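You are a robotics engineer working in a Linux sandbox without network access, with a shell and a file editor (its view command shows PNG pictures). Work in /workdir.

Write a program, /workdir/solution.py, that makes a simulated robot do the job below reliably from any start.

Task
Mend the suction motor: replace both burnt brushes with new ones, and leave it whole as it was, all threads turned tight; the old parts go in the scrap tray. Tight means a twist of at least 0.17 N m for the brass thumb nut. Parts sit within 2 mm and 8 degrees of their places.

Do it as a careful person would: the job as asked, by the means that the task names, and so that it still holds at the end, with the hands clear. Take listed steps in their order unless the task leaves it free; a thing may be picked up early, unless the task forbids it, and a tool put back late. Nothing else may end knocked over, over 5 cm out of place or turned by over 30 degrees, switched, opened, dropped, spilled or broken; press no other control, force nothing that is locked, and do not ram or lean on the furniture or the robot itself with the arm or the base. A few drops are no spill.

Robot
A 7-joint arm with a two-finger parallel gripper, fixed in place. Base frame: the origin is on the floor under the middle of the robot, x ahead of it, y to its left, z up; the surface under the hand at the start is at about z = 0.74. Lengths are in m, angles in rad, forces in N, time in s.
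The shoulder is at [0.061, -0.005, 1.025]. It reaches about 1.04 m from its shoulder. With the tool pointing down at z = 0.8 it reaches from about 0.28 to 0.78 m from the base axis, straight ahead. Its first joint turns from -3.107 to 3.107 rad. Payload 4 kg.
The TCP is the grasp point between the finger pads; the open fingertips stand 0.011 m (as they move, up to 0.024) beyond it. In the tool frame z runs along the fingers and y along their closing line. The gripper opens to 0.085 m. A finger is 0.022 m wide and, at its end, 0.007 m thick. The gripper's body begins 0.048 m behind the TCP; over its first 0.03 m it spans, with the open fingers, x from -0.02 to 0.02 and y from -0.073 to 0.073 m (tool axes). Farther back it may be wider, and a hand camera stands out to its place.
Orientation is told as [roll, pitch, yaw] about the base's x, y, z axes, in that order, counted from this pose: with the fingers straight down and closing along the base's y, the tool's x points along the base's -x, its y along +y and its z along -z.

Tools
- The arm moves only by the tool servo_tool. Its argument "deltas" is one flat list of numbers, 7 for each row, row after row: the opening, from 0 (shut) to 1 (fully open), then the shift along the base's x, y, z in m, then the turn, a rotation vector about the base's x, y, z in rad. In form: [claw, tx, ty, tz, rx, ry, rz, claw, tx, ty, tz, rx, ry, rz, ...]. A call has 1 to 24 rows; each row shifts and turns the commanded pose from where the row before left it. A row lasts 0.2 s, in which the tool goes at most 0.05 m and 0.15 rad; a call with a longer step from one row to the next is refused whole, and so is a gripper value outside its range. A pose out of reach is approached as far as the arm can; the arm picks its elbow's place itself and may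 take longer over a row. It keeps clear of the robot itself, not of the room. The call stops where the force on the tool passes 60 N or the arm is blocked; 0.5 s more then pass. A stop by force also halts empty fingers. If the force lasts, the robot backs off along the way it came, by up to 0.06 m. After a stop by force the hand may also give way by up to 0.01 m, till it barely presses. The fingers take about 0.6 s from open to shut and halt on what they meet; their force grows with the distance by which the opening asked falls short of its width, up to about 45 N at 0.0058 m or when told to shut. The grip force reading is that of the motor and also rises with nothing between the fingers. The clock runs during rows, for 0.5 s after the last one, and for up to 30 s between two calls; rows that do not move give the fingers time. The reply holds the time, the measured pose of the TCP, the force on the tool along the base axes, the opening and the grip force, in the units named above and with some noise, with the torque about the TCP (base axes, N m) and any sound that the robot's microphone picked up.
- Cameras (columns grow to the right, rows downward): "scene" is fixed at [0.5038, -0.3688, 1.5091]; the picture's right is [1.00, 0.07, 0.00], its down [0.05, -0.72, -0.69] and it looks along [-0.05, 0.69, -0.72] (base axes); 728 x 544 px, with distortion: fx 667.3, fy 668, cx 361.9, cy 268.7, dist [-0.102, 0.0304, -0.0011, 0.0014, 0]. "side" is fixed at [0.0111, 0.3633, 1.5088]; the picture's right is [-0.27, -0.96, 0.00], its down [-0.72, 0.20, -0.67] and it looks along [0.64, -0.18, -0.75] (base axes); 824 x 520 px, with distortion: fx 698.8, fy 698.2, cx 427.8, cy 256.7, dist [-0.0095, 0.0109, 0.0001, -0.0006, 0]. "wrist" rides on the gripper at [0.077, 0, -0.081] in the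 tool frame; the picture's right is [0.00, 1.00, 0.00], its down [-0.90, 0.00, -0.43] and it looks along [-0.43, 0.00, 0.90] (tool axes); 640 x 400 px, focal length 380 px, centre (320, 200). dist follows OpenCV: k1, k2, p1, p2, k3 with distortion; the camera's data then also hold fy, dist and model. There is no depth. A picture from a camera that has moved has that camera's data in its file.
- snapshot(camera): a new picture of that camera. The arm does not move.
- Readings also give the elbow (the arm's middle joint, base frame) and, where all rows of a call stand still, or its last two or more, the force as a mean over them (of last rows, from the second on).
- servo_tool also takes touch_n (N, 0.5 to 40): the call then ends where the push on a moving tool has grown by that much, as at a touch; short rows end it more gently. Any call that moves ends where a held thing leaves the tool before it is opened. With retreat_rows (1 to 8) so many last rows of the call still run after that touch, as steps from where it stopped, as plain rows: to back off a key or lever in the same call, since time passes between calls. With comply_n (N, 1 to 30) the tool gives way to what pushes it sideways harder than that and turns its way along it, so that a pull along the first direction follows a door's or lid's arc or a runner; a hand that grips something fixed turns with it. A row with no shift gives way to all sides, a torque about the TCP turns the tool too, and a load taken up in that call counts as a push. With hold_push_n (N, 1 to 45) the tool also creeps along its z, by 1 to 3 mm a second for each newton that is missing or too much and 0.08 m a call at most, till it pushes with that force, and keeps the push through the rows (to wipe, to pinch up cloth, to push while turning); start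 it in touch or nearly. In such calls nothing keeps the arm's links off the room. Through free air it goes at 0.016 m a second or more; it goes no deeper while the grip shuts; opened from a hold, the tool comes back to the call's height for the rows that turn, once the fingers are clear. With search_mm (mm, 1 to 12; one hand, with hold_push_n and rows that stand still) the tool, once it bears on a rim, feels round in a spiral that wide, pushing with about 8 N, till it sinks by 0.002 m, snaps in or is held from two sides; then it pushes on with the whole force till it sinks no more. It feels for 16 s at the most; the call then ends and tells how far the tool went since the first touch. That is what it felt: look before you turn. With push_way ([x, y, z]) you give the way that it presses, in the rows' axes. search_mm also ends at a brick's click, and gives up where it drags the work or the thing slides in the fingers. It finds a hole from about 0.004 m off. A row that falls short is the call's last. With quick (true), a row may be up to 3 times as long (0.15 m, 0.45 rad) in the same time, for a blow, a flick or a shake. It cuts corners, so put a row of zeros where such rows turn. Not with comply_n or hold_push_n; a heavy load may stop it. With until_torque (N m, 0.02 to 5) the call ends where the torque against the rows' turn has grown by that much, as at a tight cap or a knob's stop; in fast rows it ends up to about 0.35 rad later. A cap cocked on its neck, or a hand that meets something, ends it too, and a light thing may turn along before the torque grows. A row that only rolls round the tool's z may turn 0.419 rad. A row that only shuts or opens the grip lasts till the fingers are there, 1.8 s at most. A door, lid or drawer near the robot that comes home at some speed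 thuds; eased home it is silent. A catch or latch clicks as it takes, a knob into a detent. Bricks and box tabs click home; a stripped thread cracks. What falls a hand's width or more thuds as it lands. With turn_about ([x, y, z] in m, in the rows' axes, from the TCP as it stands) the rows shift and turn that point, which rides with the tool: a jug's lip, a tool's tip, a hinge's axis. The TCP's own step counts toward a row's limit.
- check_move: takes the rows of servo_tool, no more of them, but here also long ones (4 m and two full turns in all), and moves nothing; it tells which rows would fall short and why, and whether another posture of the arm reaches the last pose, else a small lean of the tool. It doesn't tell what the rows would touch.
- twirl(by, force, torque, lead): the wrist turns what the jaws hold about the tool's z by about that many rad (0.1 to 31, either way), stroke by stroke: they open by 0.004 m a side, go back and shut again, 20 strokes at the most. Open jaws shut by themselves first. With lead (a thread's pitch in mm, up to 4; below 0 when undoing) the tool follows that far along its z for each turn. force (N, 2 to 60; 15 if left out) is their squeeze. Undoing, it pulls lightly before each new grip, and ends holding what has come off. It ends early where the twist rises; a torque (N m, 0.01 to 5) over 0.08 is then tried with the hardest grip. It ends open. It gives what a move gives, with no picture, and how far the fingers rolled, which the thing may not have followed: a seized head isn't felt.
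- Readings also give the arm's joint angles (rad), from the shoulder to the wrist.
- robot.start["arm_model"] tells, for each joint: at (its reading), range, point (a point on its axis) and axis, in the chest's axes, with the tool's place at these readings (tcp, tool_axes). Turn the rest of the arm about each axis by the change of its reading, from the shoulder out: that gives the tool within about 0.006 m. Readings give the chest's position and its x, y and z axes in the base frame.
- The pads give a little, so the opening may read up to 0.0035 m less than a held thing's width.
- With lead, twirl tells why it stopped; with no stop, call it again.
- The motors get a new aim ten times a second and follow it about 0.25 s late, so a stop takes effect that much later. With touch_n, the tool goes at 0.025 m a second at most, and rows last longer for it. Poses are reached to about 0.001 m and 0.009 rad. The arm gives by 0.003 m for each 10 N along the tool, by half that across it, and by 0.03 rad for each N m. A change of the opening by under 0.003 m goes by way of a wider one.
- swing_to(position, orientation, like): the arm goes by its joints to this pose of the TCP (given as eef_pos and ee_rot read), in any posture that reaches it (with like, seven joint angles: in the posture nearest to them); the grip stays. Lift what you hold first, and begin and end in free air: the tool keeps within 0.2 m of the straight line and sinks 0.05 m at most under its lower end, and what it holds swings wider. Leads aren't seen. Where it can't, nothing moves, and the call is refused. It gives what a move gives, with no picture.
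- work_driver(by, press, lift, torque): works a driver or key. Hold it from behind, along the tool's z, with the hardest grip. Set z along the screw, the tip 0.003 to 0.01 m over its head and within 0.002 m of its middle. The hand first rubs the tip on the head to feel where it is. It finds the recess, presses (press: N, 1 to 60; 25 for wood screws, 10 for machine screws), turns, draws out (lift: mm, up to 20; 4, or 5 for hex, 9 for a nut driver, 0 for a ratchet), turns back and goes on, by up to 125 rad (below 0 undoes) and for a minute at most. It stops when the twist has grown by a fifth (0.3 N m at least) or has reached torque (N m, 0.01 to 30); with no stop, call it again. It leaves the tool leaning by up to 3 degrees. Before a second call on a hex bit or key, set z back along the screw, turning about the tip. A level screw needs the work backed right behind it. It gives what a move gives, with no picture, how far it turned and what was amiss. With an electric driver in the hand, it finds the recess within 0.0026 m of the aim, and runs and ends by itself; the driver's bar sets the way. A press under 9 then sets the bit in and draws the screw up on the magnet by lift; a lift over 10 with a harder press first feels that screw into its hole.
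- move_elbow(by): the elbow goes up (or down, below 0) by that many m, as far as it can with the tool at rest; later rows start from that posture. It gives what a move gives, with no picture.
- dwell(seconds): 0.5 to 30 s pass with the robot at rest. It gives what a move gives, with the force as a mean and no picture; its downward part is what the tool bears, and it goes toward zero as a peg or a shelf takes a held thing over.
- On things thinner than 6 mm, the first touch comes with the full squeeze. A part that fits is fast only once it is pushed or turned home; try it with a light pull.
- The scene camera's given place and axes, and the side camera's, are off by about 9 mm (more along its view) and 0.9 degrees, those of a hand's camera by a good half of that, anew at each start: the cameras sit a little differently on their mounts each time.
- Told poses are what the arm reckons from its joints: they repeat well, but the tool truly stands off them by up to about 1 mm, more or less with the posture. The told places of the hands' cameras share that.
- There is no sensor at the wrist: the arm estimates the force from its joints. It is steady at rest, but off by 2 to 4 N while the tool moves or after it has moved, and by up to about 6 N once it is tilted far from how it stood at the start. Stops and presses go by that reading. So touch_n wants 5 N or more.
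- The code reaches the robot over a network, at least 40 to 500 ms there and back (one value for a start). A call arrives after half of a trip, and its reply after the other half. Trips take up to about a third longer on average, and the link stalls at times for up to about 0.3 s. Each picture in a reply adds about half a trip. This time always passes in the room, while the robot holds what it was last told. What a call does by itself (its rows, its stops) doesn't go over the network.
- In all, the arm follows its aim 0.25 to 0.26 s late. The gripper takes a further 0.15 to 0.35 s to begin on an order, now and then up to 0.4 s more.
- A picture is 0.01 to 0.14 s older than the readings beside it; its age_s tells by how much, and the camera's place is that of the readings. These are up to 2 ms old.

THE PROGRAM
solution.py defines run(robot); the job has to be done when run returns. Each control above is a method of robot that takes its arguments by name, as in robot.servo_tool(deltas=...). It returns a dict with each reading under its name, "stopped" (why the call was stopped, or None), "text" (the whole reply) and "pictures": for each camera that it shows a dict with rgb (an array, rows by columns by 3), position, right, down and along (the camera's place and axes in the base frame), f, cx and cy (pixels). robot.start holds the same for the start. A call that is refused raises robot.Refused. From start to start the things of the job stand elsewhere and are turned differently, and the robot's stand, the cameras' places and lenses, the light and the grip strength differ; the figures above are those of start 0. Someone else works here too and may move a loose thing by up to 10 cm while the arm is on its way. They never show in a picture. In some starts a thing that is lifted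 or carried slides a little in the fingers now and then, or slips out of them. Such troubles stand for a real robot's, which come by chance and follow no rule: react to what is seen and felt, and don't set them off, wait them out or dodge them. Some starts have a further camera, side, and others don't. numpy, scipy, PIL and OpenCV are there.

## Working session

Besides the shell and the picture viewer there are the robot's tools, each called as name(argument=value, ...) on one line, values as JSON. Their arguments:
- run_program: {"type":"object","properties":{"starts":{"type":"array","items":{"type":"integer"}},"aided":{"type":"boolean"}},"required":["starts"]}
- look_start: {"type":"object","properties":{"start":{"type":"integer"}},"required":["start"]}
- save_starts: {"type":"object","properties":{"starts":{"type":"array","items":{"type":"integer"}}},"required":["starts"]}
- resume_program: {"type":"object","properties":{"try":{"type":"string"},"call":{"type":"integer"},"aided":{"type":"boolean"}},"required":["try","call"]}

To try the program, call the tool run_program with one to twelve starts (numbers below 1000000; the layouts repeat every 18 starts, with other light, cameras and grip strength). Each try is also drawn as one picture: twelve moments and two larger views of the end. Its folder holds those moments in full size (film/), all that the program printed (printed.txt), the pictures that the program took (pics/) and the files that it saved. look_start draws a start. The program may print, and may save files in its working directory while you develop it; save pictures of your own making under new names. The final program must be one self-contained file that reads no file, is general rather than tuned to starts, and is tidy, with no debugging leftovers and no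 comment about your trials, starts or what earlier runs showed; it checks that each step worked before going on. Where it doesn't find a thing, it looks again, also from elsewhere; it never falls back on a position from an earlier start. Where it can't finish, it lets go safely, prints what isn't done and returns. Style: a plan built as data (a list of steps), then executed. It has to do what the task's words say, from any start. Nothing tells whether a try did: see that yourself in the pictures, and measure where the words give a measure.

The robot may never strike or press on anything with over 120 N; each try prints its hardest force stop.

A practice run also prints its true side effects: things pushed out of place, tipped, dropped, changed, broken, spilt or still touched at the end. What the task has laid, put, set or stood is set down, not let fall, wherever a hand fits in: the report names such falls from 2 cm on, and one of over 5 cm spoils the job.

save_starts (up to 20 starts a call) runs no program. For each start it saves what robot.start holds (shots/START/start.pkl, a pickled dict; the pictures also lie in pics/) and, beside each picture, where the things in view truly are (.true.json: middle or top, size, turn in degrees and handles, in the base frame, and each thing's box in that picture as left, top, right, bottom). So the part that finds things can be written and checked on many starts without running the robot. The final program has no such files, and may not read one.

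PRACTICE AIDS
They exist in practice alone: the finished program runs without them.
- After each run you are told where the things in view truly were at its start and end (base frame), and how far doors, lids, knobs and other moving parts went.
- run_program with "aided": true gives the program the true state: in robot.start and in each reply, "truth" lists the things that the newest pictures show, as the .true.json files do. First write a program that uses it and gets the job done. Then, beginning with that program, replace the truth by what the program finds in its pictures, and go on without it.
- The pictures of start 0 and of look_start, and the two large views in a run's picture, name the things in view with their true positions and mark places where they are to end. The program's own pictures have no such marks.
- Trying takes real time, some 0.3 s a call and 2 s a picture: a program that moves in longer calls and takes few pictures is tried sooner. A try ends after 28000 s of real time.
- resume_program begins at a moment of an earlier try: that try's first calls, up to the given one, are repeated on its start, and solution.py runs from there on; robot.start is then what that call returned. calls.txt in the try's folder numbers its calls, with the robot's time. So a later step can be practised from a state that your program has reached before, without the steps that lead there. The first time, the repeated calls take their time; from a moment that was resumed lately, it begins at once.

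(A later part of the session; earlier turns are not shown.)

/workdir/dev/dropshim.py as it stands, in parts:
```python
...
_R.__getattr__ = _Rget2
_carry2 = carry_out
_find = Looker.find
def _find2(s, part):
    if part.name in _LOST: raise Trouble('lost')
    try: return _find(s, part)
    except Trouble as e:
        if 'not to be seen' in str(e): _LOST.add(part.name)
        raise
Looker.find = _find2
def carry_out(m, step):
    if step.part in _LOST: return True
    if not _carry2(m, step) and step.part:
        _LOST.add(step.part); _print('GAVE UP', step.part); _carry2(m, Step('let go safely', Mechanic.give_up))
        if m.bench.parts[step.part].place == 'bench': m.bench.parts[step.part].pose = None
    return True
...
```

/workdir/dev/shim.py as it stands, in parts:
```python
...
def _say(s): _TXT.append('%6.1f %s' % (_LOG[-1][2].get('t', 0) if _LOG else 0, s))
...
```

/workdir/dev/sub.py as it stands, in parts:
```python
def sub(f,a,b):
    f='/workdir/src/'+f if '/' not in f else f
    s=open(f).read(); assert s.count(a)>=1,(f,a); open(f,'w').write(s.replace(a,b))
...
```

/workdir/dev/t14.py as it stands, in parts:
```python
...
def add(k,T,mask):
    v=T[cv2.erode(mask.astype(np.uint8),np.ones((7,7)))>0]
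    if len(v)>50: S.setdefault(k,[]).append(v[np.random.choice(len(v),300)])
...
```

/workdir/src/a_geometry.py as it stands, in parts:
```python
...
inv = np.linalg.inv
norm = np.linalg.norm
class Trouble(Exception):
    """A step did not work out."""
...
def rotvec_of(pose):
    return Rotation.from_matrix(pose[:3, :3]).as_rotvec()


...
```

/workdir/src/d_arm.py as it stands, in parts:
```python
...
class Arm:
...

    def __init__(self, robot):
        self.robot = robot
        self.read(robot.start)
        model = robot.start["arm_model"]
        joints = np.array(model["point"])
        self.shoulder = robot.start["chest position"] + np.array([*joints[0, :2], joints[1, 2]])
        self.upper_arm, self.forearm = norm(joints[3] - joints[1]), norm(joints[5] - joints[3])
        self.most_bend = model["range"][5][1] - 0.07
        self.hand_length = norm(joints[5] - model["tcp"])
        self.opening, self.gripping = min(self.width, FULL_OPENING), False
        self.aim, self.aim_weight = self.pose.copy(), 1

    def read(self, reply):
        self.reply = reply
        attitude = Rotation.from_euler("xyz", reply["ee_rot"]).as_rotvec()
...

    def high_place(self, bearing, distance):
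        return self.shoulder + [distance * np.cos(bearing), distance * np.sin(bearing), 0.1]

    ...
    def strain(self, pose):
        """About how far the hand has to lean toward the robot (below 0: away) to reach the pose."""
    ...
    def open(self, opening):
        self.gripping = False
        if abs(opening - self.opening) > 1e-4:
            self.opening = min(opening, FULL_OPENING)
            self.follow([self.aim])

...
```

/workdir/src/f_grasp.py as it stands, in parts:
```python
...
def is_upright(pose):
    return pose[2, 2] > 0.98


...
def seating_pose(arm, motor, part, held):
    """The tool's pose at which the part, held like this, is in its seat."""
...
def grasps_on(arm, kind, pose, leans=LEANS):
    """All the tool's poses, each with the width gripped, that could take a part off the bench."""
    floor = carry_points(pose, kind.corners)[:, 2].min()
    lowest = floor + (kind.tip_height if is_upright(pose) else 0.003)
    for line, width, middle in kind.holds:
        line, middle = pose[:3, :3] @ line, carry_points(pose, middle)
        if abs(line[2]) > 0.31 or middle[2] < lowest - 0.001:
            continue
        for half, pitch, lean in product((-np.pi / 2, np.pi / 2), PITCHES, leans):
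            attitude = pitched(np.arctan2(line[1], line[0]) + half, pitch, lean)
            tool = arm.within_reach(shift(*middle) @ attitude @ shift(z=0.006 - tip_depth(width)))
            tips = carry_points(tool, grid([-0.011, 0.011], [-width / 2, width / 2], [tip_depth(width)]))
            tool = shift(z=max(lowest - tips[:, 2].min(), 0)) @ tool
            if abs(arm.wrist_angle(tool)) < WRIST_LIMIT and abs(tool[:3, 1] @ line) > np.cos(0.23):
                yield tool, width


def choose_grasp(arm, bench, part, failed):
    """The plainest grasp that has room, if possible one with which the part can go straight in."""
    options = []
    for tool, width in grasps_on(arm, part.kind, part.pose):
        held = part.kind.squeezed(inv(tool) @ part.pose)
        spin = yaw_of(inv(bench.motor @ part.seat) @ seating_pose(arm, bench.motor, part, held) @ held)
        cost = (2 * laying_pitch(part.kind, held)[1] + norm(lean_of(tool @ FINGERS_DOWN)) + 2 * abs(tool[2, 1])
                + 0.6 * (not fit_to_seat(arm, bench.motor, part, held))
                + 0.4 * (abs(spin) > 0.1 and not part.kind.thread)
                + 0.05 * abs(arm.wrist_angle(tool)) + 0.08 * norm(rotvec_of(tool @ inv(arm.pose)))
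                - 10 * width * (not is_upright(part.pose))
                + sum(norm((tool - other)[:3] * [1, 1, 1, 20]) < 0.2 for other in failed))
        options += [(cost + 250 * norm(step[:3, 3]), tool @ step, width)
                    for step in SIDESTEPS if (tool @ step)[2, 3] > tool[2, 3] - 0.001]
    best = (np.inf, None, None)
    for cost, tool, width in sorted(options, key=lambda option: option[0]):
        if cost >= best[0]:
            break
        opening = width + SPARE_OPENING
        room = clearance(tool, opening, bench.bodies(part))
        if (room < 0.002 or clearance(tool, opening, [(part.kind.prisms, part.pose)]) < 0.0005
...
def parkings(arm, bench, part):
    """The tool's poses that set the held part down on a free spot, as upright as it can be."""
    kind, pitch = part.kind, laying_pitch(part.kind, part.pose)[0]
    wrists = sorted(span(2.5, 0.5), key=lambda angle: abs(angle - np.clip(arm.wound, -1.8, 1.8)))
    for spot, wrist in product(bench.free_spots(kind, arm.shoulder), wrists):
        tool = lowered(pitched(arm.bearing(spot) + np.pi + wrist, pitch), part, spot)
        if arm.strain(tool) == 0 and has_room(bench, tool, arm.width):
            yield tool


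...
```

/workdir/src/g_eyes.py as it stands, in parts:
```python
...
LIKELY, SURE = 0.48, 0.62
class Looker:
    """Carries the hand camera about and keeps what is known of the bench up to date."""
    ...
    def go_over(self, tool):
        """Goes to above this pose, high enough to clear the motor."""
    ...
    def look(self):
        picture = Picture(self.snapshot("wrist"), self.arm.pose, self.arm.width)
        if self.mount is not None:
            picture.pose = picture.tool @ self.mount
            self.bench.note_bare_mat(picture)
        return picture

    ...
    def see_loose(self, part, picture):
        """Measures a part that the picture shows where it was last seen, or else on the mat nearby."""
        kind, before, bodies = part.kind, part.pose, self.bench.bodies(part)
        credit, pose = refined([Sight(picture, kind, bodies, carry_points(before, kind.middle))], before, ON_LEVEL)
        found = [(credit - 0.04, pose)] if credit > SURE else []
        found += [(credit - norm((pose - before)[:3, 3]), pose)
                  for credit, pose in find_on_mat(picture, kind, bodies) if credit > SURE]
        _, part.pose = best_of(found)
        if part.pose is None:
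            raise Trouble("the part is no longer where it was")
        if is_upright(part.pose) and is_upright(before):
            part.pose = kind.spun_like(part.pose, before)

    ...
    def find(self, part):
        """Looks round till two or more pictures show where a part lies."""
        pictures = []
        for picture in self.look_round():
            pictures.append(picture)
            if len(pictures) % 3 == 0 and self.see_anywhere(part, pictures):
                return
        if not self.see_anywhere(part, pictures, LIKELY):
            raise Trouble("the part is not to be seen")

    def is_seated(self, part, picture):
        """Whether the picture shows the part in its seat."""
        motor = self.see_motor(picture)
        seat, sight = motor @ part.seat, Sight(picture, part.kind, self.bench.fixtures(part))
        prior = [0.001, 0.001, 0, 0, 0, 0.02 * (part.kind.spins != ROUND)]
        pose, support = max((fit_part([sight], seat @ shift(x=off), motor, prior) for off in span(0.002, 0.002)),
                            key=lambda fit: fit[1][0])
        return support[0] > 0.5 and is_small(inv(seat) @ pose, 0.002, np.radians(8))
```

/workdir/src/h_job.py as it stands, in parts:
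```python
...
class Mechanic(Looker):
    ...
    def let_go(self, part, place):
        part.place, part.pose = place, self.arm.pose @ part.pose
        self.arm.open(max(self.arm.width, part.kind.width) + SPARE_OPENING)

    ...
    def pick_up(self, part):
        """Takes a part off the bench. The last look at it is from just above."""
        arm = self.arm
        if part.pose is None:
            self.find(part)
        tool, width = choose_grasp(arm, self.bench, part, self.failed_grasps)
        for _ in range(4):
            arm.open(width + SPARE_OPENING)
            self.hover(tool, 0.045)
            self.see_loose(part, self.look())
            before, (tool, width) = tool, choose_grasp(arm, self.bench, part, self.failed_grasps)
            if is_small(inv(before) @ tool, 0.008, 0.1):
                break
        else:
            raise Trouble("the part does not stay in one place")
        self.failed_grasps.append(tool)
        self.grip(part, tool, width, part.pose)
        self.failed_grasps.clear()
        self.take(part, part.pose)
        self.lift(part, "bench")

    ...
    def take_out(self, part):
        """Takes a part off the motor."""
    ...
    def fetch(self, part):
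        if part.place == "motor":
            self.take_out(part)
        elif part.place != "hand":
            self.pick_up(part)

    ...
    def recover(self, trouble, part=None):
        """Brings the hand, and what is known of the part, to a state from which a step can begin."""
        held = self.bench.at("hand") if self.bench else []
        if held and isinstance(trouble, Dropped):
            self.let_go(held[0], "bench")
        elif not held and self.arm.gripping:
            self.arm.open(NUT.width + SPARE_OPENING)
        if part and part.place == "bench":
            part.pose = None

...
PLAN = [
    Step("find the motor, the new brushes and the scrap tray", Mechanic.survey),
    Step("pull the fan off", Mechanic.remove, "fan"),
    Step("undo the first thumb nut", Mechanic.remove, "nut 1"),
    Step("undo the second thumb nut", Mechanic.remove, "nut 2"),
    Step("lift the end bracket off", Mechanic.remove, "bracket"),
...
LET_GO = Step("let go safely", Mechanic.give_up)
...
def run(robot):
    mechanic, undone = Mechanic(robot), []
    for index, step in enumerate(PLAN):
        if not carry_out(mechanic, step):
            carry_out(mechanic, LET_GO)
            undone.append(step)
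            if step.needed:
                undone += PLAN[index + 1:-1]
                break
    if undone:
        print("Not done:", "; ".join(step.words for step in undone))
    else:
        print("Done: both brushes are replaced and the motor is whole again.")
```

View /workdir/dev/v.jpg

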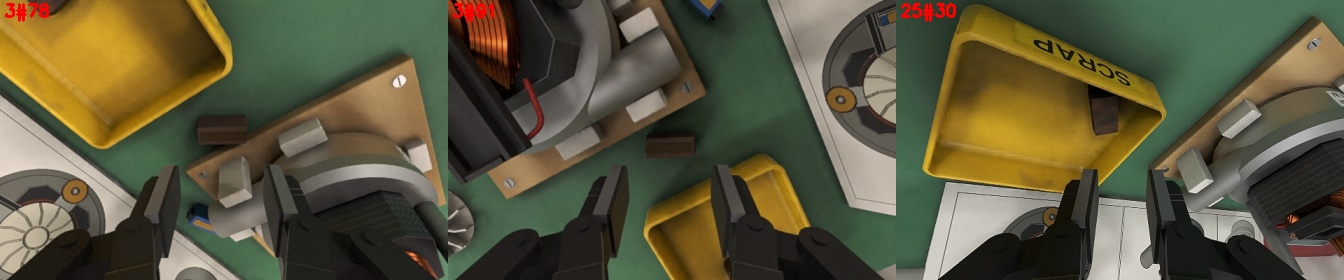

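```bash
cd /workdir && python3 - <<'E'
exec(open('dev/sub.py').read())
sub('g_eyes.py','return support[0] > 0.5 and is_small','return support[0] > SURE and is_small')
sub('g_eyes.py','''        """Looks round till two or more pictures show where a part lies."""
        pictures = []
''','''        """Looks round till two or more pictures show where a part lies."""
        if part.kind.colour == "pale":  # it would not stand out if it had fallen back onto the motor
            self.go_over(seating_pose(self.arm, self.bench.motor, part, inv(part.kind.grip)))
            if self.is_seated(part, self.look()):
                part.place = "motor"
                return
        pictures = []
''')
sub('h_job.py','''    def __init__(self, robot):
        super().__init__(robot)
        self.failed_grasps = []

''','')
sub('h_job.py','''        if part.pose is None:
            self.find(part)
        tool, width''','''        tool, width''')
sub('h_job.py',', self.failed_grasps)',')')
sub('h_job.py','''        self.failed_grasps.append(tool)
''','')
sub('h_job.py','''        self.failed_grasps.clear()
''','')
sub('h_job.py','''        if part.place == "motor":
            self.take_out(part)
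        elif part.place != "hand":
''','''        if part.place == "bench" and part.pose is None:
            self.find(part)
        if part.place == "motor":
            self.take_out(part)
        elif part.place == "bench":
''')
sub('h_job.py','''        if held and isinstance(trouble, Dropped):
            self.let_go(held[0], "bench")
        elif not held and self.arm.gripping:
''','''        if not isinstance(trouble, Dropped):
            self.arm.awkward.append(self.arm.pose)
        elif held:
            self.let_go(held[0], "bench")
        if not held and self.arm.gripping:
''')
sub('h_job.py','''        if not carry_out(mechanic, step):
            carry_out(mechanic, LET_GO)
            undone.append(step)
            if step.needed:
                undone += PLAN[index + 1:-1]
                break
''','''        if carry_out(mechanic, step):
            undone = [earlier for earlier in undone if earlier.part != step.part]
            continue
        carry_out(mechanic, LET_GO)
        undone.append(step)
        if step.needed:
            undone += PLAN[index + 1:-1]
            break
''')
sub('d_arm.py','''        self.aim, self.aim_weight = self.pose.copy(), 1

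    def read(''','''        self.aim, self.aim_weight = self.pose.copy(), 1
        self.awkward = []  # poses at which there has been trouble

    def read(''')
sub('d_arm.py','''    def high_place(''','''    def troubles_near(self, pose):
        return sum(norm((pose - other)[:2, 3]) < 0.04 and norm(rotvec_of(pose @ inv(other))) < 0.18
                   for other in self.awkward)

    def high_place(''')
sub('f_grasp.py','def choose_grasp(arm, bench, part, failed):','def choose_grasp(arm, bench, part):')
sub('f_grasp.py','''                - 10 * width * (not is_upright(part.pose))
                + sum(norm((tool - other)[:3] * [1, 1, 1, 20]) < 0.2 for other in failed))
''','''                - 10 * width * (not is_upright(part.pose)) + 0.5 * arm.troubles_near(tool))
''')
sub('f_grasp.py','if arm.strain(tool) == 0 and has_room','if arm.strain(tool) == 0 and not arm.troubles_near(tool) and has_room')
s=open('dev/dropshim.py').read()
s=s[:s.index('_carry2 = carry_out')]+'''_find = Looker.find
def _find2(s, part):
    if part.name in _LOST: raise Trouble('lost')
    try: return _find(s, part)
    except Trouble as e:
        if 'not to be seen' in str(e): _LOST.add(part.name)
        raise
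Looker.find = _find2
def print(*a): _say('!! ' + ' '.join(map(str, a)))
'''
open('dev/dropshim.py','w').write(s)
E
dev/build.sh dev
```

```text
1800 solution.py
```

run_program(starts=[40,41,42,43,44,45,46,47,48,49,50,51])

```text
start 40: the program ran to its end; ended at 969 s after 396 calls; force stops 0; side effects: none; picture: runs/023_start40/film.png
truly, at the start (base frame, m): blue carbon brush middle [0.093, 0.549, 0.748], turned 12.0 degrees; blue carbon brush middle [0.118, 0.378, 0.748], turned -66.0 degrees; end bracket middle [0.21, 0.497, 0.86], turned 0.0 degrees; brass thumb nut middle [0.21, 0.543, 0.869], turned 0.0 degrees; brass thumb nut middle [0.21, 0.451, 0.869], turned 0.0 degrees; white cooling fan middle [0.21, 0.497, 0.883], turned 0.0 degrees; burnt brush middle [0.243, 0.497, 0.842], turned 0.0 degrees; burnt brush middle [0.178, 0.497, 0.842], turned 180.0 degrees; scrap top [0.395, 0.552, 0.744], turned 0.0 degrees; suction motor middle [0.21, 0.506, 0.818], turned 0.0 degrees; valet caddy middle [-0.19, 0.492, 0.756], turned 0.0 degrees; motor leaflet middle [0.234, 0.729, 0.873], turned -2.0 degrees
truly, at the end (base frame, m): blue carbon brush middle [0.24, 0.497, 0.842], turned -1.0 degrees; blue carbon brush middle [0.179, 0.498, 0.842], turned 179.0 degrees; end bracket middle [0.21, 0.498, 0.86], turned -1.0 degrees; brass thumb nut middle [0.21, 0.543, 0.869], turned -73.0 degrees; brass thumb nut middle [0.209, 0.451, 0.869], turned -15.0 degrees; white cooling fan middle [0.21, 0.497, 0.883], turned -1.0 degrees; burnt brush middle [0.377, 0.555, 0.752], turned 86.0 degrees; burnt brush middle [0.413, 0.554, 0.752], turned -90.0 degrees; scrap top [0.395, 0.552, 0.744], turned 0.0 degrees; scrap tray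 middle [0.395, 0.552, 0.754], turned 0.0 degrees; motor leaflet middle [0.234, 0.729, 0.873], turned -2.0 degrees; suction motor middle [0.21, 0.507, 0.818], turned -1.0 degrees
969 Done: both brushes are replaced and the motor is whole again.

start 41: the program ran to its end; ended at 1101 s after 435 calls; force stops 0; side effects: none; picture: runs/023_start41/film.png
truly, at the start (base frame, m): blue carbon brush middle [0.399, 0.329, 0.748], turned 176.0 degrees; blue carbon brush middle [0.444, 0.56, 0.748], turned -68.0 degrees; end bracket middle [0.535, 0.38, 0.86], turned -45.0 degrees; brass thumb nut middle [0.568, 0.412, 0.869], turned -45.0 degrees; brass thumb nut middle [0.503, 0.347, 0.869], turned -45.0 degrees; white cooling fan middle [0.535, 0.38, 0.883], turned -45.0 degrees; burnt brush middle [0.558, 0.357, 0.842], turned -45.0 degrees; burnt brush middle [0.512, 0.403, 0.842], turned 135.0 degrees; scrap top [0.705, 0.288, 0.744], turned -45.0 degrees
truly, at the end (base frame, m): blue carbon brush middle [0.557, 0.358, 0.842], turned -46.0 degrees; blue carbon brush middle [0.514, 0.403, 0.842], turned 134.0 degrees; end bracket middle [0.535, 0.381, 0.86], turned -46.0 degrees; brass thumb nut middle [0.568, 0.412, 0.869], turned -136.0 degrees; brass thumb nut middle [0.502, 0.348, 0.869], turned -156.0 degrees; white cooling fan middle [0.535, 0.38, 0.883], turned -46.0 degrees; burnt brush middle [0.719, 0.277, 0.752], turned 44.0 degrees; burnt brush middle [0.697, 0.302, 0.752], turned -134.0 degrees; scrap top [0.705, 0.288, 0.744], turned -45.0 degrees; scrap tray middle [0.705, 0.288, 0.754], turned -45.0 degrees; motor leaflet middle [0.713, 0.523, 0.873], turned -47.0 degrees; suction motor middle [0.542, 0.387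, 0.818], turned -46.0 degrees
379 Trouble with 'undo the second thumb nut': the part slipped out of the fingers
668 Trouble with 'screw the first thumb nut tight': the part slipped out of the fingers
1100 Done: both brushes are replaced and the motor is whole again.

start 42: the program ran to its end; ended at 1033 s after 417 calls; force stops 0; side effects: none; picture: runs/023_start42/film.png
truly, at the start (base frame, m): blue carbon brush middle [0.402, 0.2, 0.748], turned -103.0 degrees; blue carbon brush middle [0.442, 0.284, 0.748], turned -105.0 degrees; end bracket middle [0.571, 0.274, 0.86], turned -45.0 degrees; brass thumb nut middle [0.603, 0.306, 0.869], turned -45.0 degrees; brass thumb nut middle [0.538, 0.241, 0.869], turned -45.0 degrees; white cooling fan middle [0.571, 0.274, 0.883], turned -45.0 degrees; burnt brush middle [0.594, 0.251, 0.842], turned -45.0 degrees; burnt brush middle [0.548, 0.297, 0.842], turned 135.0 degrees; scrap top [0.74, 0.182, 0.744], turned -45.0 degrees; suction motor middle [0.577, 0.28, 0.818], turned -45.0 degrees
truly, at the end (base frame, m): blue carbon brush middle [0.592, 0.252, 0.842], turned -46.0 degrees; blue carbon brush middle [0.549, 0.296, 0.842], turned 134.0 degrees; end bracket middle [0.571, 0.274, 0.86], turned -46.0 degrees; brass thumb nut middle [0.603, 0.306, 0.869], turned -89.0 degrees; brass thumb nut middle [0.537, 0.242, 0.869], turned -88.0 degrees; white cooling fan middle [0.57, 0.274, 0.883], turned -45.0 degrees; burnt brush middle [0.754, 0.171, 0.752], turned 45.0 degrees; burnt brush middle [0.73, 0.194, 0.752], turned -134.0 degrees; scrap top [0.74, 0.182, 0.744], turned -45.0 degrees; scrap tray middle [0.74, 0.182, 0.754], turned -45.0 degrees; suction motor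 middle [0.577, 0.281, 0.818], turned -46.0 degrees; motor leaflet middle [0.72, 0.45, 0.873], turned -44.0 degrees
1032 Done: both brushes are replaced and the motor is whole again.

start 43: the program ran to its end; ended at 908 s after 406 calls; force stops 0; side effects: none; picture: runs/023_start43/film.png
truly, at the start (base frame, m): blue carbon brush middle [0.562, 0.138, 0.748], turned -17.0 degrees; blue carbon brush middle [0.392, 0.362, 0.748], turned -14.0 degrees; end bracket middle [0.606, 0.309, 0.86], turned -45.0 degrees; brass thumb nut middle [0.638, 0.342, 0.869], turned -45.0 degrees; brass thumb nut middle [0.573, 0.277, 0.869], turned -45.0 degrees; white cooling fan middle [0.606, 0.309, 0.883], turned -45.0 degrees; burnt brush middle [0.629, 0.286, 0.842], turned -45.0 degrees; burnt brush middle [0.583, 0.332, 0.842], turned 135.0 degrees; scrap top [0.776, 0.217, 0.744], turned -45.0 degrees
truly, at the end (base frame, m): blue carbon brush middle [0.627, 0.288, 0.842], turned -46.0 degrees; blue carbon brush middle [0.584, 0.332, 0.842], turned 134.0 degrees; end bracket middle [0.606, 0.31, 0.86], turned -46.0 degrees; brass thumb nut middle [0.639, 0.342, 0.869], turned -115.0 degrees; brass thumb nut middle [0.573, 0.278, 0.869], turned -48.0 degrees; white cooling fan middle [0.606, 0.31, 0.883], turned -46.0 degrees; burnt brush middle [0.789, 0.211, 0.752], turned 43.0 degrees; burnt brush middle [0.766, 0.233, 0.752], turned -135.0 degrees; scrap top [0.776, 0.217, 0.744], turned -45.0 degrees; scrap tray middle [0.776, 0.217, 0.754], turned -45.0 degrees; motor leaflet middle [0.778, 0.465, 0.873], turned -43.0 degrees; suction motor middle [0.612, 0.316, 0.818], turned -46.0 degrees
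908 Done: both brushes are replaced and the motor is whole again.

start 44: the program ran to its end; ended at 847 s after 398 calls; force stops 0; side effects: none; picture: runs/023_start44/film.png
truly, at the start (base frame, m): blue carbon brush middle [0.356, 0.383, 0.748], turned 115.0 degrees; blue carbon brush middle [0.342, 0.164, 0.748], turned 57.0 degrees; end bracket middle [0.465, 0.309, 0.86], turned -45.0 degrees; brass thumb nut middle [0.497, 0.342, 0.869], turned -45.0 degrees; brass thumb nut middle [0.432, 0.277, 0.869], turned -45.0 degrees; white cooling fan middle [0.465, 0.309, 0.883], turned -45.0 degrees; burnt brush middle [0.488, 0.286, 0.842], turned -45.0 degrees; burnt brush middle [0.441, 0.332, 0.842], turned 135.0 degrees; scrap top [0.634, 0.217, 0.744], turned -45.0 degrees; valet caddy middle [0.178, 0.588, 0.756], turned -45.0 degrees
truly, at the end (base frame, m): blue carbon brush middle [0.443, 0.332, 0.842], turned 134.0 degrees; blue carbon brush middle [0.486, 0.287, 0.842], turned -46.0 degrees; end bracket middle [0.464, 0.31, 0.86], turned -46.0 degrees; brass thumb nut middle [0.497, 0.342, 0.869], turned -70.0 degrees; brass thumb nut middle [0.431, 0.278, 0.869], turned -72.0 degrees; white cooling fan middle [0.464, 0.31, 0.883], turned -46.0 degrees; burnt brush middle [0.648, 0.206, 0.752], turned 46.0 degrees; burnt brush middle [0.624, 0.231, 0.752], turned -134.0 degrees; scrap top [0.634, 0.217, 0.744], turned -45.0 degrees; scrap tray middle [0.634, 0.217, 0.754], turned -45.0 degrees; suction motor middle [0.471, 0.316, 0.818], turned -46.0 degrees; motor leaflet middle [0.607, 0.491, 0.873], turned -46.0 degrees
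846 Done: both brushes are replaced and the motor is whole again.

start 45: the program ran to its end; ended at 1122 s after 450 calls; force stops 0; side effects: none; picture: runs/023_start45/film.png
truly, at the start (base frame, m): blue carbon brush middle [0.436, 0.327, 0.748], turned 17.0 degrees; blue carbon brush middle [0.58, 0.149, 0.748], turned 27.0 degrees; end bracket middle [0.535, 0.238, 0.86], turned -45.0 degrees; brass thumb nut middle [0.568, 0.271, 0.869], turned -45.0 degrees; brass thumb nut middle [0.503, 0.206, 0.869], turned -45.0 degrees; white cooling fan middle [0.535, 0.238, 0.883], turned -45.0 degrees; burnt brush middle [0.558, 0.215, 0.842], turned -45.0 degrees; burnt brush middle [0.512, 0.261, 0.842], turned 135.0 degrees; scrap top [0.705, 0.147, 0.744], turned -45.0 degrees; valet caddy middle [0.249, 0.518, 0.756], turned -45.0 degrees; suction motor middle [0.542, 0.245, 0.818], turned -45.0 degrees
truly, at the end (base frame, m): blue carbon brush middle [0.513, 0.261, 0.842], turned 134.0 degrees; blue carbon brush middle [0.556, 0.216, 0.842], turned -46.0 degrees; end bracket middle [0.535, 0.238, 0.86], turned -46.0 degrees; brass thumb nut middle [0.568, 0.271, 0.869], turned -117.0 degrees; brass thumb nut middle [0.502, 0.206, 0.869], turned -56.0 degrees; white cooling fan middle [0.535, 0.239, 0.883], turned -46.0 degrees; burnt brush middle [0.718, 0.137, 0.752], turned 44.0 degrees; burnt brush middle [0.695, 0.162, 0.752], turned -140.0 degrees; scrap top [0.705, 0.147, 0.744], turned -45.0 degrees; scrap tray middle [0.705, 0.147, 0.754], turned -45.0 degrees; motor leaflet middle [0.726, 0.38, 0.873], turned -48.0 degrees; suction motor middle [0.542, 0.245, 0.818], turned -46.0 degrees
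507 Trouble with 'fit the first new brush, its carbon toward the shaft': the fingers did not shut on the part
543 Trouble with 'fit the first new brush, its carbon toward the shaft': the fingers did not shut on the part
1121 Done: both brushes are replaced and the motor is whole again.

start 46: the program ran to its end; ended at 1066 s after 529 calls; force stops 0; side effects: none; picture: runs/023_start46/film.png
truly, at the start (base frame, m): blue carbon brush middle [0.428, 0.398, 0.748], turned -100.0 degrees; blue carbon brush middle [0.566, 0.395, 0.748], turned -44.0 degrees; end bracket middle [0.606, 0.238, 0.86], turned -45.0 degrees; brass thumb nut middle [0.638, 0.271, 0.869], turned -45.0 degrees; brass thumb nut middle [0.573, 0.206, 0.869], turned -45.0 degrees; white cooling fan middle [0.606, 0.238, 0.883], turned -45.0 degrees; burnt brush middle [0.629, 0.215, 0.842], turned -45.0 degrees; burnt brush middle [0.583, 0.261, 0.842], turned 135.0 degrees; scrap top [0.776, 0.147, 0.744], turned -45.0 degrees
truly, at the end (base frame, m): blue carbon brush middle [0.585, 0.261, 0.842], turned 134.0 degrees; blue carbon brush middle [0.628, 0.216, 0.842], turned -46.0 degrees; end bracket middle [0.606, 0.239, 0.86], turned -46.0 degrees; brass thumb nut middle [0.639, 0.271, 0.869], turned 178.0 degrees; brass thumb nut middle [0.573, 0.207, 0.869], turned -94.0 degrees; white cooling fan middle [0.606, 0.239, 0.883], turned -46.0 degrees; burnt brush middle [0.789, 0.135, 0.752], turned 48.0 degrees; burnt brush middle [0.767, 0.159, 0.752], turned -133.0 degrees; scrap top [0.776, 0.147, 0.744], turned -45.0 degrees; scrap tray middle [0.776, 0.147, 0.754], turned -45.0 degrees; motor leaflet middle [0.776, 0.389, 0.873], turned -44.0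 degrees; suction motor middle [0.613, 0.246, 0.818], turned -46.0 degrees
520 Trouble with 'screw the first thumb nut tight': the part slipped out of the fingers
722 Trouble with 'screw the second thumb nut tight': the part slipped out of the fingers
747 Trouble with 'screw the second thumb nut tight': the part slipped out of the fingers
798 Trouble with 'screw the second thumb nut tight': the part slipped out of the fingers
1065 Done: both brushes are replaced and the motor is whole again.

start 47: the program ran to its end; ended at 1088 s after 535 calls; force stops 0; side effects: none; picture: runs/023_start47/film.png
truly, at the start (base frame, m): blue carbon brush middle [0.563, 0.117, 0.748], turned 68.0 degrees; blue carbon brush middle [0.376, -0.137, 0.748], turned 81.0 degrees; end bracket middle [0.497, -0.11, 0.86], turned -90.0 degrees; brass thumb nut middle [0.543, -0.11, 0.869], turned -90.0 degrees; brass thumb nut middle [0.451, -0.11, 0.869], turned -90.0 degrees; white cooling fan middle [0.497, -0.11, 0.883], turned -90.0 degrees; burnt brush middle [0.497, -0.143, 0.842], turned -90.0 degrees; burnt brush middle [0.497, -0.078, 0.842], turned 90.0 degrees; scrap top [0.552, -0.295, 0.744], turned -90.0 degrees; valet caddy middle [0.492, 0.29, 0.756], turned -90.0 degrees; suction motor middle [0.506, -0.11, 0.818], turned -90.0 degrees
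truly, at the end (base frame, m): blue carbon brush middle [0.497, -0.079, 0.842], turned 89.0 degrees; blue carbon brush middle [0.496, -0.141, 0.842], turned -91.0 degrees; end bracket middle [0.497, -0.11, 0.86], turned -91.0 degrees; brass thumb nut middle [0.542, -0.111, 0.869], turned 163.0 degrees; brass thumb nut middle [0.45, -0.109, 0.869], turned 135.0 degrees; white cooling fan middle [0.496, -0.11, 0.883], turned 90.0 degrees; burnt brush middle [0.553, -0.313, 0.752], turned 0.0 degrees; burnt brush middle [0.557, -0.28, 0.752], turned -180.0 degrees; scrap top [0.552, -0.295, 0.744], turned -90.0 degrees; scrap tray middle [0.552, -0.295, 0.754], turned -90.0 degrees; suction motor middle [0.506, -0.11, 0.818], turned -91.0 degrees; motor leaflet middle [0.726, -0.082, 0.873], turned -93.0 degrees
48 Trouble with 'pull the fan off': the part slipped out of the fingers
205 Trouble with 'undo the first thumb nut': the part slipped out of the fingers
225 Trouble with 'undo the first thumb nut': the fingers did not shut on the part
299 Trouble with 'undo the first thumb nut': the part slipped out of the fingers
638 Trouble with 'fit the second new brush, its carbon toward the shaft': the fingers did not shut on the part
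884 Trouble with 'screw the second thumb nut tight': the part slipped out of the fingers
1088 Done: both brushes are replaced and the motor is whole again.

start 48: the program ran to its end; ended at 984 s after 419 calls; force stops 0; side effects: none; picture: runs/023_start48/film.png
truly, at the start (base frame, m): blue carbon brush middle [0.473, 0.387, 0.748], turned -114.0 degrees; blue carbon brush middle [0.305, 0.307, 0.748], turned 172.0 degrees; end bracket middle [0.571, 0.274, 0.86], turned -45.0 degrees; brass thumb nut middle [0.603, 0.306, 0.869], turned -45.0 degrees; brass thumb nut middle [0.538, 0.241, 0.869], turned -45.0 degrees; white cooling fan middle [0.571, 0.274, 0.883], turned -45.0 degrees; burnt brush middle [0.594, 0.251, 0.842], turned -45.0 degrees; burnt brush middle [0.548, 0.297, 0.842], turned 135.0 degrees; scrap top [0.74, 0.182, 0.744], turned -45.0 degrees; suction motor middle [0.577, 0.28, 0.818], turned -45.0 degrees; scrap tray middle [0.74, 0.182, 0.754], turned -45.0 degrees
truly, at the end (base frame, m): blue carbon brush middle [0.592, 0.252, 0.842], turned -45.0 degrees; blue carbon brush middle [0.549, 0.296, 0.842], turned 135.0 degrees; end bracket middle [0.571, 0.273, 0.86], turned -44.0 degrees; brass thumb nut middle [0.603, 0.306, 0.869], turned -91.0 degrees; brass thumb nut middle [0.538, 0.241, 0.869], turned -54.0 degrees; white cooling fan middle [0.57, 0.274, 0.883], turned -45.0 degrees; burnt brush middle [0.755, 0.172, 0.752], turned 46.0 degrees; burnt brush middle [0.73, 0.197, 0.752], turned -133.0 degrees; scrap top [0.74, 0.182, 0.744], turned -45.0 degrees; scrap tray middle [0.74, 0.182, 0.754], turned -45.0 degrees; suction motor middle [0.577, 0.28, 0.818], turned -45.0 degrees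; motor leaflet middle [0.731, 0.473, 0.873], turned -45.0 degrees
382 Trouble with 'lift the end bracket off': the part slipped out of the fingers
983 Done: both brushes are replaced and the motor is whole again.

start 49: the program ran to its end; ended at 921 s after 396 calls; force stops 0; side effects: none; picture: runs/023_start49/film.png
truly, at the start (base frame, m): blue carbon brush middle [0.311, 0.427, 0.748], turned 116.0 degrees; blue carbon brush middle [0.443, 0.18, 0.748], turned -82.0 degrees; end bracket middle [0.465, 0.309, 0.86], turned -45.0 degrees; brass thumb nut middle [0.497, 0.342, 0.869], turned -45.0 degrees; brass thumb nut middle [0.432, 0.277, 0.869], turned -45.0 degrees; white cooling fan middle [0.465, 0.309, 0.883], turned -45.0 degrees; burnt brush middle [0.488, 0.286, 0.842], turned -45.0 degrees; burnt brush middle [0.441, 0.332, 0.842], turned 135.0 degrees; scrap top [0.634, 0.217, 0.744], turned -45.0 degrees; suction motor middle [0.471, 0.316, 0.818], turned -45.0 degrees; scrap tray middle [0.634, 0.217, 0.754], turned -45.0 degrees
truly, at the end (base frame, m): blue carbon brush middle [0.443, 0.331, 0.842], turned 134.0 degrees; blue carbon brush middle [0.486, 0.287, 0.842], turned -46.0 degrees; end bracket middle [0.465, 0.31, 0.86], turned -46.0 degrees; brass thumb nut middle [0.497, 0.341, 0.869], turned -132.0 degrees; brass thumb nut middle [0.431, 0.278, 0.869], turned -68.0 degrees; white cooling fan middle [0.464, 0.31, 0.883], turned -46.0 degrees; burnt brush middle [0.649, 0.206, 0.752], turned 46.0 degrees; burnt brush middle [0.626, 0.233, 0.752], turned -137.0 degrees; scrap top [0.634, 0.217, 0.744], turned -45.0 degrees; scrap tray middle [0.634, 0.217, 0.754], turned -45.0 degrees; suction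 motor middle [0.471, 0.316, 0.818], turned -46.0 degrees; motor leaflet middle [0.634, 0.49, 0.873], turned -43.0 degrees
921 Done: both brushes are replaced and the motor is whole again.

start 50: the program ran to its end; ended at 1017 s after 464 calls; force stops 0; side effects: none; picture: runs/023_start50/film.png
truly, at the start (base frame, m): blue carbon brush middle [0.57, 0.485, 0.748], turned 28.0 degrees; blue carbon brush middle [0.569, 0.417, 0.748], turned 153.0 degrees; end bracket middle [0.641, 0.344, 0.86], turned -45.0 degrees; brass thumb nut middle [0.674, 0.377, 0.869], turned -45.0 degrees; brass thumb nut middle [0.609, 0.312, 0.869], turned -45.0 degrees; white cooling fan middle [0.641, 0.344, 0.883], turned -45.0 degrees; burnt brush middle [0.664, 0.321, 0.842], turned -45.0 degrees; burnt brush middle [0.618, 0.368, 0.842], turned 135.0 degrees; scrap top [0.718, 0.241, 0.744], turned -134.0 degrees
truly, at the end (base frame, m): blue carbon brush middle [0.662, 0.322, 0.842], turned -46.0 degrees; blue carbon brush middle [0.619, 0.367, 0.842], turned 134.0 degrees; end bracket middle [0.641, 0.344, 0.86], turned -46.0 degrees; brass thumb nut middle [0.674, 0.377, 0.869], turned -108.0 degrees; brass thumb nut middle [0.608, 0.312, 0.869], turned -109.0 degrees; white cooling fan middle [0.641, 0.344, 0.883], turned -46.0 degrees; burnt brush middle [0.705, 0.228, 0.752], turned -42.0 degrees; burnt brush middle [0.731, 0.253, 0.752], turned 136.0 degrees; scrap top [0.718, 0.241, 0.744], turned -134.0 degrees; suction motor middle [0.647, 0.351, 0.818], turned -46.0 degrees; scrap tray middle [0.718, 0.241, 0.754], turned -134.0 degrees; motor leaflet middle [0.814, 0.517, 0.873], turned -45.0 degrees
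521 Trouble with 'put the end bracket back': the part slipped out of the fingers
580 Trouble with 'screw the first thumb nut tight': the part slipped out of the fingers
616 Trouble with 'screw the first thumb nut tight': the part is no longer where it was
1016 Done: both brushes are replaced and the motor is whole again.

start 51: the program ran to its end; ended at 1104 s after 450 calls; force stops 0; side effects: none; picture: runs/023_start51/film.png
truly, at the start (base frame, m): blue carbon brush middle [0.492, 0.504, 0.748], turned -58.0 degrees; blue carbon brush middle [0.384, 0.487, 0.748], turned -134.0 degrees; end bracket middle [0.571, 0.415, 0.86], turned -45.0 degrees; brass thumb nut middle [0.603, 0.448, 0.869], turned -45.0 degrees; brass thumb nut middle [0.538, 0.383, 0.869], turned -45.0 degrees; white cooling fan middle [0.571, 0.415, 0.883], turned -45.0 degrees; burnt brush middle [0.594, 0.392, 0.842], turned -45.0 degrees; burnt brush middle [0.548, 0.438, 0.842], turned 135.0 degrees; scrap top [0.74, 0.323, 0.744], turned -45.0 degrees
truly, at the end (base frame, m): blue carbon brush middle [0.549, 0.437, 0.842], turned 134.0 degrees; blue carbon brush middle [0.592, 0.393, 0.842], turned -46.0 degrees; end bracket middle [0.571, 0.416, 0.86], turned -46.0 degrees; brass thumb nut middle [0.603, 0.447, 0.869], turned -104.0 degrees; brass thumb nut middle [0.537, 0.383, 0.869], turned -45.0 degrees; white cooling fan middle [0.57, 0.415, 0.883], turned -46.0 degrees; burnt brush middle [0.761, 0.314, 0.752], turned 46.0 degrees; burnt brush middle [0.733, 0.337, 0.752], turned -133.0 degrees; scrap top [0.741, 0.323, 0.744], turned -45.0 degrees; scrap tray middle [0.741, 0.323, 0.754], turned -45.0 degrees; suction motor middle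 [0.577, 0.422, 0.818], turned -46.0 degrees; motor leaflet middle [0.724, 0.61, 0.873], turned -46.0 degrees
484 Trouble with 'lay the second burnt brush in the scrap tray': something is in the way where the part should go
498 Trouble with 'lay the second burnt brush in the scrap tray': something is in the way where the part should go
521 Trouble with 'lay the second burnt brush in the scrap tray': something is in the way where the part should go
536 Trouble with 'lay the second burnt brush in the scrap tray': something is in the way where the part should go
1103 Done: both brushes are replaced and the motor is whole again.
```

```bash
cd /workdir; rm -rf dev/src_023; cp -r src dev/src_023; for r in 023_start45:480:600 023_start47:615:680 023_start51:440:560; do IFS=: read a b c <<< $r; echo $a; awk -v b=$b -v c=$c '$1>=b && $1<=c' runs/$a/trace.txt | cut -c1-135 | grep -v -e 'identified  -> 0\.[0-5]' -e look_round -e 'anywhere  -> False' -e measure_motor | head -42; done
```

```text
023_start45
 486.4 feel <693.6 160.6 773.7 y-139.9 l0.0,0.0v><694.3 160.8 776.1 y-139.7 l0.1,-0.1v>  -> True
 489.6 pic#30 call 198 set_down w=24.0 elbow 1.22
 489.6 see_loose <694.2 160.8 743.5 y-140.4 l-0.0,0.1> -> 
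 489.6 == fit the first new brush, its carbon toward the shaft
 489.6 choose_grasp  -> <582.6 145.6 772.7 y-64.3 l8.2,10.6v> 0.0355
 499.9 pic#31 call 203 pick_up w=44.8 elbow 1.23
 499.9 identified  -> 0.87 <581.6 149.5 740.0 y26.6 l0.0,0.0>
 499.9 see_loose <581.6 149.5 740.0 y26.6 l0.0,0.0> -> 
 499.9 choose_grasp  -> <582.9 146.2 774.4 y-64.1 l8.1,10.7v> 0.0355
 503.9 feel <582.9 146.2 774.4 y-64.1 l8.1,10.7v><583.0 145.9 774.2 y-64.1 l8.0,10.6v>  -> True
 507.7 !! Trouble with 'fit the first new brush, its carbon toward the shaft': the fingers did not shut on the part
 519.6 identified  -> 0.74 <580.2 148.8 740.9 y26.2 l0.0,0.0>
 519.6 see_anywhere <580.2 148.8 740.9 y26.2 l0.0,0.0> -> True cpu2.3
 519.6 choose_grasp  -> <581.5 141.6 774.3 y116.2 l22.4,11.1v> 0.0355
 528.2 pic#35 call 217 pick_up w=44.8 elbow 1.27
 528.2 identified  -> 0.91 <579.4 148.6 740.0 y25.7 l0.0,0.0>
 528.2 see_loose <579.4 148.6 740.0 y25.7 l0.0,0.0> -> 
 528.2 choose_grasp  -> <580.6 145.3 774.4 y115.1 l8.3,10.5v> 0.0355
 535.1 pic#36 call 221 pick_up w=44.8 elbow 1.29
 535.1 identified  -> 0.91 <579.3 149.4 740.0 y26.1 l0.0,0.0>
 535.1 see_loose <579.3 149.4 740.0 y26.1 l0.0,0.0> -> 
 535.1 choose_grasp  -> <580.6 146.1 774.4 y115.4 l8.2,10.6v> 0.0355
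 539.2 feel <580.6 146.1 774.4 y115.4 l8.2,10.6v><580.6 145.8 773.7 y115.5 l8.3,10.7v>  -> True
 543.0 !! Trouble with 'fit the first new brush, its carbon toward the shaft': the fingers did not shut on the part
 554.1 identified  -> 0.74 <578.3 148.3 740.5 y25.1 l0.0,0.0> cpu1.7
 554.1 see_anywhere <578.3 148.3 740.5 y25.1 l0.0,0.0> -> True cpu2.9
 554.1 choose_grasp  -> <579.5 141.0 773.9 y115.1 l22.6,10.6v> 0.0355
 563.5 pic#40 call 235 pick_up w=44.8 elbow 1.27
 563.5 identified  -> 0.89 <577.4 148.3 740.0 y25.1 l0.0,0.0>
 563.5 see_loose <577.4 148.3 740.0 y25.1 l0.0,0.0> -> 
 563.5 choose_grasp  -> <578.6 141.1 773.4 y115.1 l22.6,10.6v> 0.0355
 567.7 feel <578.6 141.1 773.4 y115.1 l22.6,10.6v><579.1 141.6 773.7 y115.2 l22.8,10.8v>  -> True
 572.1 feel <578.6 141.1 786.5 y115.1 l22.6,10.6v><578.4 141.2 786.4 y115.2 l22.7,10.7v>  -> True
 572.1 pic#41 call 240 lift w=35.8 elbow 1.25
 572.1 measure_held  -> 0.91 <7.3 -1.7 33.8 y90.1 l-0.1,25.4v>
 572.1 choose_parking  -> <499.6 80.1 773.7 y105.4 l24.6,6.8v>
 578.1 pic#42 call 243 park w=35.8 elbow 1.38
 578.1 measure_held  -> 0.84 <7.2 -1.6 33.7 y90.0 l0.1,24.9v>
 578.1 choose_parking  -> <499.6 80.4 773.6 y105.4 l24.1,6.6v>
 584.9 feel <499.6 80.4 770.6 y105.4 l24.1,6.6v><499.9 80.1 774.0 y105.2 l24.2,6.4v> stopped in row 8: the force on the tool changed by
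 588.2 pic#43 call 248 set_down w=44.8 elbow 1.32
 588.2 identified  -> 0.87 <499.6 87.5 740.0 y15.8 l0.0,0.0>
023_start47
 621.7 pic#64 call 320 put_in w=13.9 elbow 1.39
 621.7 measure_held  -> 0.76 <0.4 0.2 32.2 y-179.8 l-0.1,0.9v>
 625.5 feel <496.6 -142.5 857.4 y90.0 l0.8,-0.1v><497.2 -142.5 866.8 y89.9 l0.8,0.1v> stopped in row 10: the force on the tool changed 
 627.7 pic#65 call 325 fit w=22.9 elbow 1.38
 627.7 is_seated  -> True
 627.7 == fit the second new brush, its carbon toward the shaft
 627.7 choose_grasp  -> <564.2 119.6 772.0 y68.2 l0.0,0.0v> 0.0139
 633.3 pic#66 call 329 pick_up w=22.9 elbow 1.33
 633.3 identified  -> 0.86 <563.8 119.4 740.0 y67.7 l0.0,0.0>
 633.3 see_loose <563.8 119.4 740.0 y67.7 l0.0,0.0> -> 
 633.3 choose_grasp  -> <563.8 119.4 772.2 y67.7 l0.0,0.0v> 0.0139
 636.0 feel <563.8 119.4 772.2 y67.7 l0.0,0.0v><563.9 119.2 771.7 y67.9 l0.1,-0.1v>  -> True
 638.6 !! Trouble with 'fit the second new brush, its carbon toward the shaft': the fingers did not shut on the part
 648.4 identified  -> 0.74 <508.8 117.4 740.7 y55.1 l0.0,0.0>
 648.4 see_anywhere <508.8 117.4 740.7 y55.1 l0.0,0.0> -> True cpu3.9
 648.4 choose_grasp  -> <508.8 117.4 772.9 y-124.9 l0.0,0.0v> 0.0139
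 655.7 pic#70 call 343 pick_up w=22.9 elbow 1.31
 655.7 identified  -> 0.85 <507.5 116.5 740.0 y55.2 l0.0,0.0>
 655.7 see_loose <507.5 116.5 740.0 y55.2 l0.0,0.0> -> 
 655.7 choose_grasp  -> <507.5 116.5 772.2 y-124.8 l0.0,0.0v> 0.0139
 658.3 feel <507.5 116.5 772.2 y-124.8 l0.0,0.0v><507.1 116.8 771.8 y-125.0 l-0.2,-0.0v>  -> True
 661.5 feel <507.5 116.5 785.2 y-124.8 l-0.0,-0.0v><507.8 116.4 784.7 y-124.5 l-0.2,-0.0v>  -> True
 661.5 pic#71 call 348 lift w=13.9 elbow 1.29
 661.5 measure_held  -> 0.81 <-0.0 0.0 31.6 y-179.8 l-0.0,0.2v>
 668.7 pic#72 call 352 put_in w=13.9 elbow 1.32
 668.7 measure_held  -> 0.82 <0.5 0.0 31.2 y-179.6 l-0.1,0.3v>
 672.5 feel <496.9 -77.1 856.1 y-89.8 l-0.3,0.1v><497.2 -77.2 865.7 y-89.9 l-0.1,0.1v> stopped in row 9: the force on the tool changed 
 674.6 pic#73 call 357 fit w=22.9 elbow 1.32
 674.6 is_seated  -> True
 674.6 == put the end bracket back
 674.6 choose_grasp  -> <431.3 57.6 771.0 y103.3 l0.0,0.0v> 0.0268
023_start51
 442.5 pic#25 call 173 look_into_tray w=14.0 elbow 1.22
 442.5 find_tray <743.6 324.6 740.1 y134.3 l0.0,0.0> <-1.5 152.1 0.1 y-0.0 l0.0,0.0> -> 
 442.5 measure_held  -> 0.80 <-2.3 -0.1 35.4 y-179.6 l-0.1,0.1v>
 442.5 choose_slot  -> <754.6 312.8 779.3 y-135.3 l2.8,-6.3v>
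 450.5 feel <754.6 312.8 776.3 y-135.3 l2.8,-6.3v><754.7 313.3 778.9 y-135.2 l2.7,-6.3v> stopped in row 8: the force on the tool change
 453.6 pic#26 call 179 set_down w=23.6 elbow 1.13
 453.6 see_loose <758.0 314.1 743.5 y45.8 l2.8,-6.4> -> 
 453.6 == lift the second burnt brush out
 461.0 pic#27 call 183 take_out w=23.6 elbow 1.26
 464.5 feel <547.0 439.2 866.3 y134.3 l0.0,0.0v><546.9 439.4 866.2 y134.3 l-0.2,0.2v>  -> True
 468.2 feel <547.0 439.3 879.3 y134.3 l0.0,0.0v><547.1 439.3 879.5 y134.3 l-0.1,0.1v>  -> True
 468.2 pic#28 call 188 lift w=14.0 elbow 1.26
 468.2 measure_held  -> 0.67 <0.2 -0.1 32.6 y0.2 l-0.0,0.0v>
 468.2 == lay the second burnt brush in the scrap tray
 474.4 pic#29 call 191 look_into_tray w=14.0 elbow 1.22
 474.4 find_tray <739.9 325.8 740.1 y131.4 l0.0,0.0> <-1.3 152.4 0.1 y-0.0 l0.0,0.0> -> 
 474.4 measure_held  -> 0.76 <-0.1 -0.1 32.8 y0.4 l-0.1,0.2v>
 474.4 choose_slot  -> <749.1 312.1 776.8 y-138.2 l2.4,-5.3v>
 480.9    resync in move call 194 <749.1 312.1 788.8 y-138.2 l2.4,-5.2v> <749.4 312.0 793.1 y-138.0 l2.4,-5.6v>
 484.0 feel <749.1 312.1 773.8 y-138.2 l2.4,-5.3v><749.4 312.1 792.9 y-138.6 l2.2,-5.0v> stopped in row 5: the force on the tool change
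 484.0 !! Trouble with 'lay the second burnt brush in the scrap tray': something is in the way where the part should go
 488.5 pic#30 call 199 look_into_tray w=14.0 elbow 1.22
 488.5 find_tray <743.6 324.6 740.1 y134.3 l0.0,0.0> <-1.3 152.4 0.1 y-0.0 l0.0,0.0> -> 
 488.5 measure_held  -> 0.77 <-0.3 -0.1 33.0 y0.6 l-0.1,0.2v>
 488.5 choose_slot  -> <753.3 311.4 777.0 y-135.2 l2.7,-5.9v>
 495.1    resync in move call 202 <753.3 311.4 789.0 y-135.2 l2.6,-5.9v> <753.6 312.2 793.3 y-134.6 l2.4,-6.3v>
 498.1 feel <753.3 311.4 774.0 y-135.2 l2.7,-5.9v><753.4 311.6 793.3 y-135.5 l2.8,-6.1v> stopped in row 4: the force on the tool change
 498.1 !! Trouble with 'lay the second burnt brush in the scrap tray': something is in the way where the part should go
 502.6 pic#31 call 207 look_into_tray w=14.0 elbow 1.21
 511.6 find_tray <742.4 322.1 740.1 y135.7 l0.0,0.0> <-1.3 152.4 0.1 y-0.0 l0.0,0.0> -> 
 511.6 measure_held  -> 0.81 <-0.7 -0.1 33.2 y0.7 l-0.2,-0.1v>
 511.6 choose_slot  -> <752.8 309.5 777.1 y-133.6 l2.5,-5.7v>
 518.9    resync in move call 216 <752.7 309.5 789.1 y-133.6 l2.6,-5.7v> <753.1 309.9 792.7 y-133.6 l2.6,-6.0v>
 521.9 feel <752.8 309.5 774.1 y-133.6 l2.5,-5.7v><753.2 309.9 792.7 y-133.6 l2.8,-5.8v> stopped in row 4: the force on the tool change
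 521.9 !! Trouble with 'lay the second burnt brush in the scrap tray': something is in the way where the part should go
 526.5 pic#35 call 221 look_into_tray w=14.0 elbow 1.21
 526.5 find_tray <743.6 322.1 740.1 y135.7 l0.0,0.0> <-1.3 152.4 0.1 y-0.0 l0.0,0.0> -> 
 526.5 measure_held  -> 0.85 <-0.8 -0.2 33.2 y0.8 l-0.2,-0.4v>
 526.5 choose_slot  -> <754.0 309.4 777.2 y-133.4 l2.8,-5.8v>
 533.0    resync in move call 224 <754.0 309.4 789.1 y-133.4 l2.8,-5.8v> <754.1 309.4 792.7 y-133.5 l2.9,-6.1v>
 536.0 feel <754.0 309.4 774.2 y-133.4 l2.8,-5.8v><754.2 309.6 792.7 y-133.5 l2.9,-6.1v> stopped in row 4: the force on the tool change
 536.0 !! Trouble with 'lay the second burnt brush in the scrap tray': something is in the way where the part should go
```

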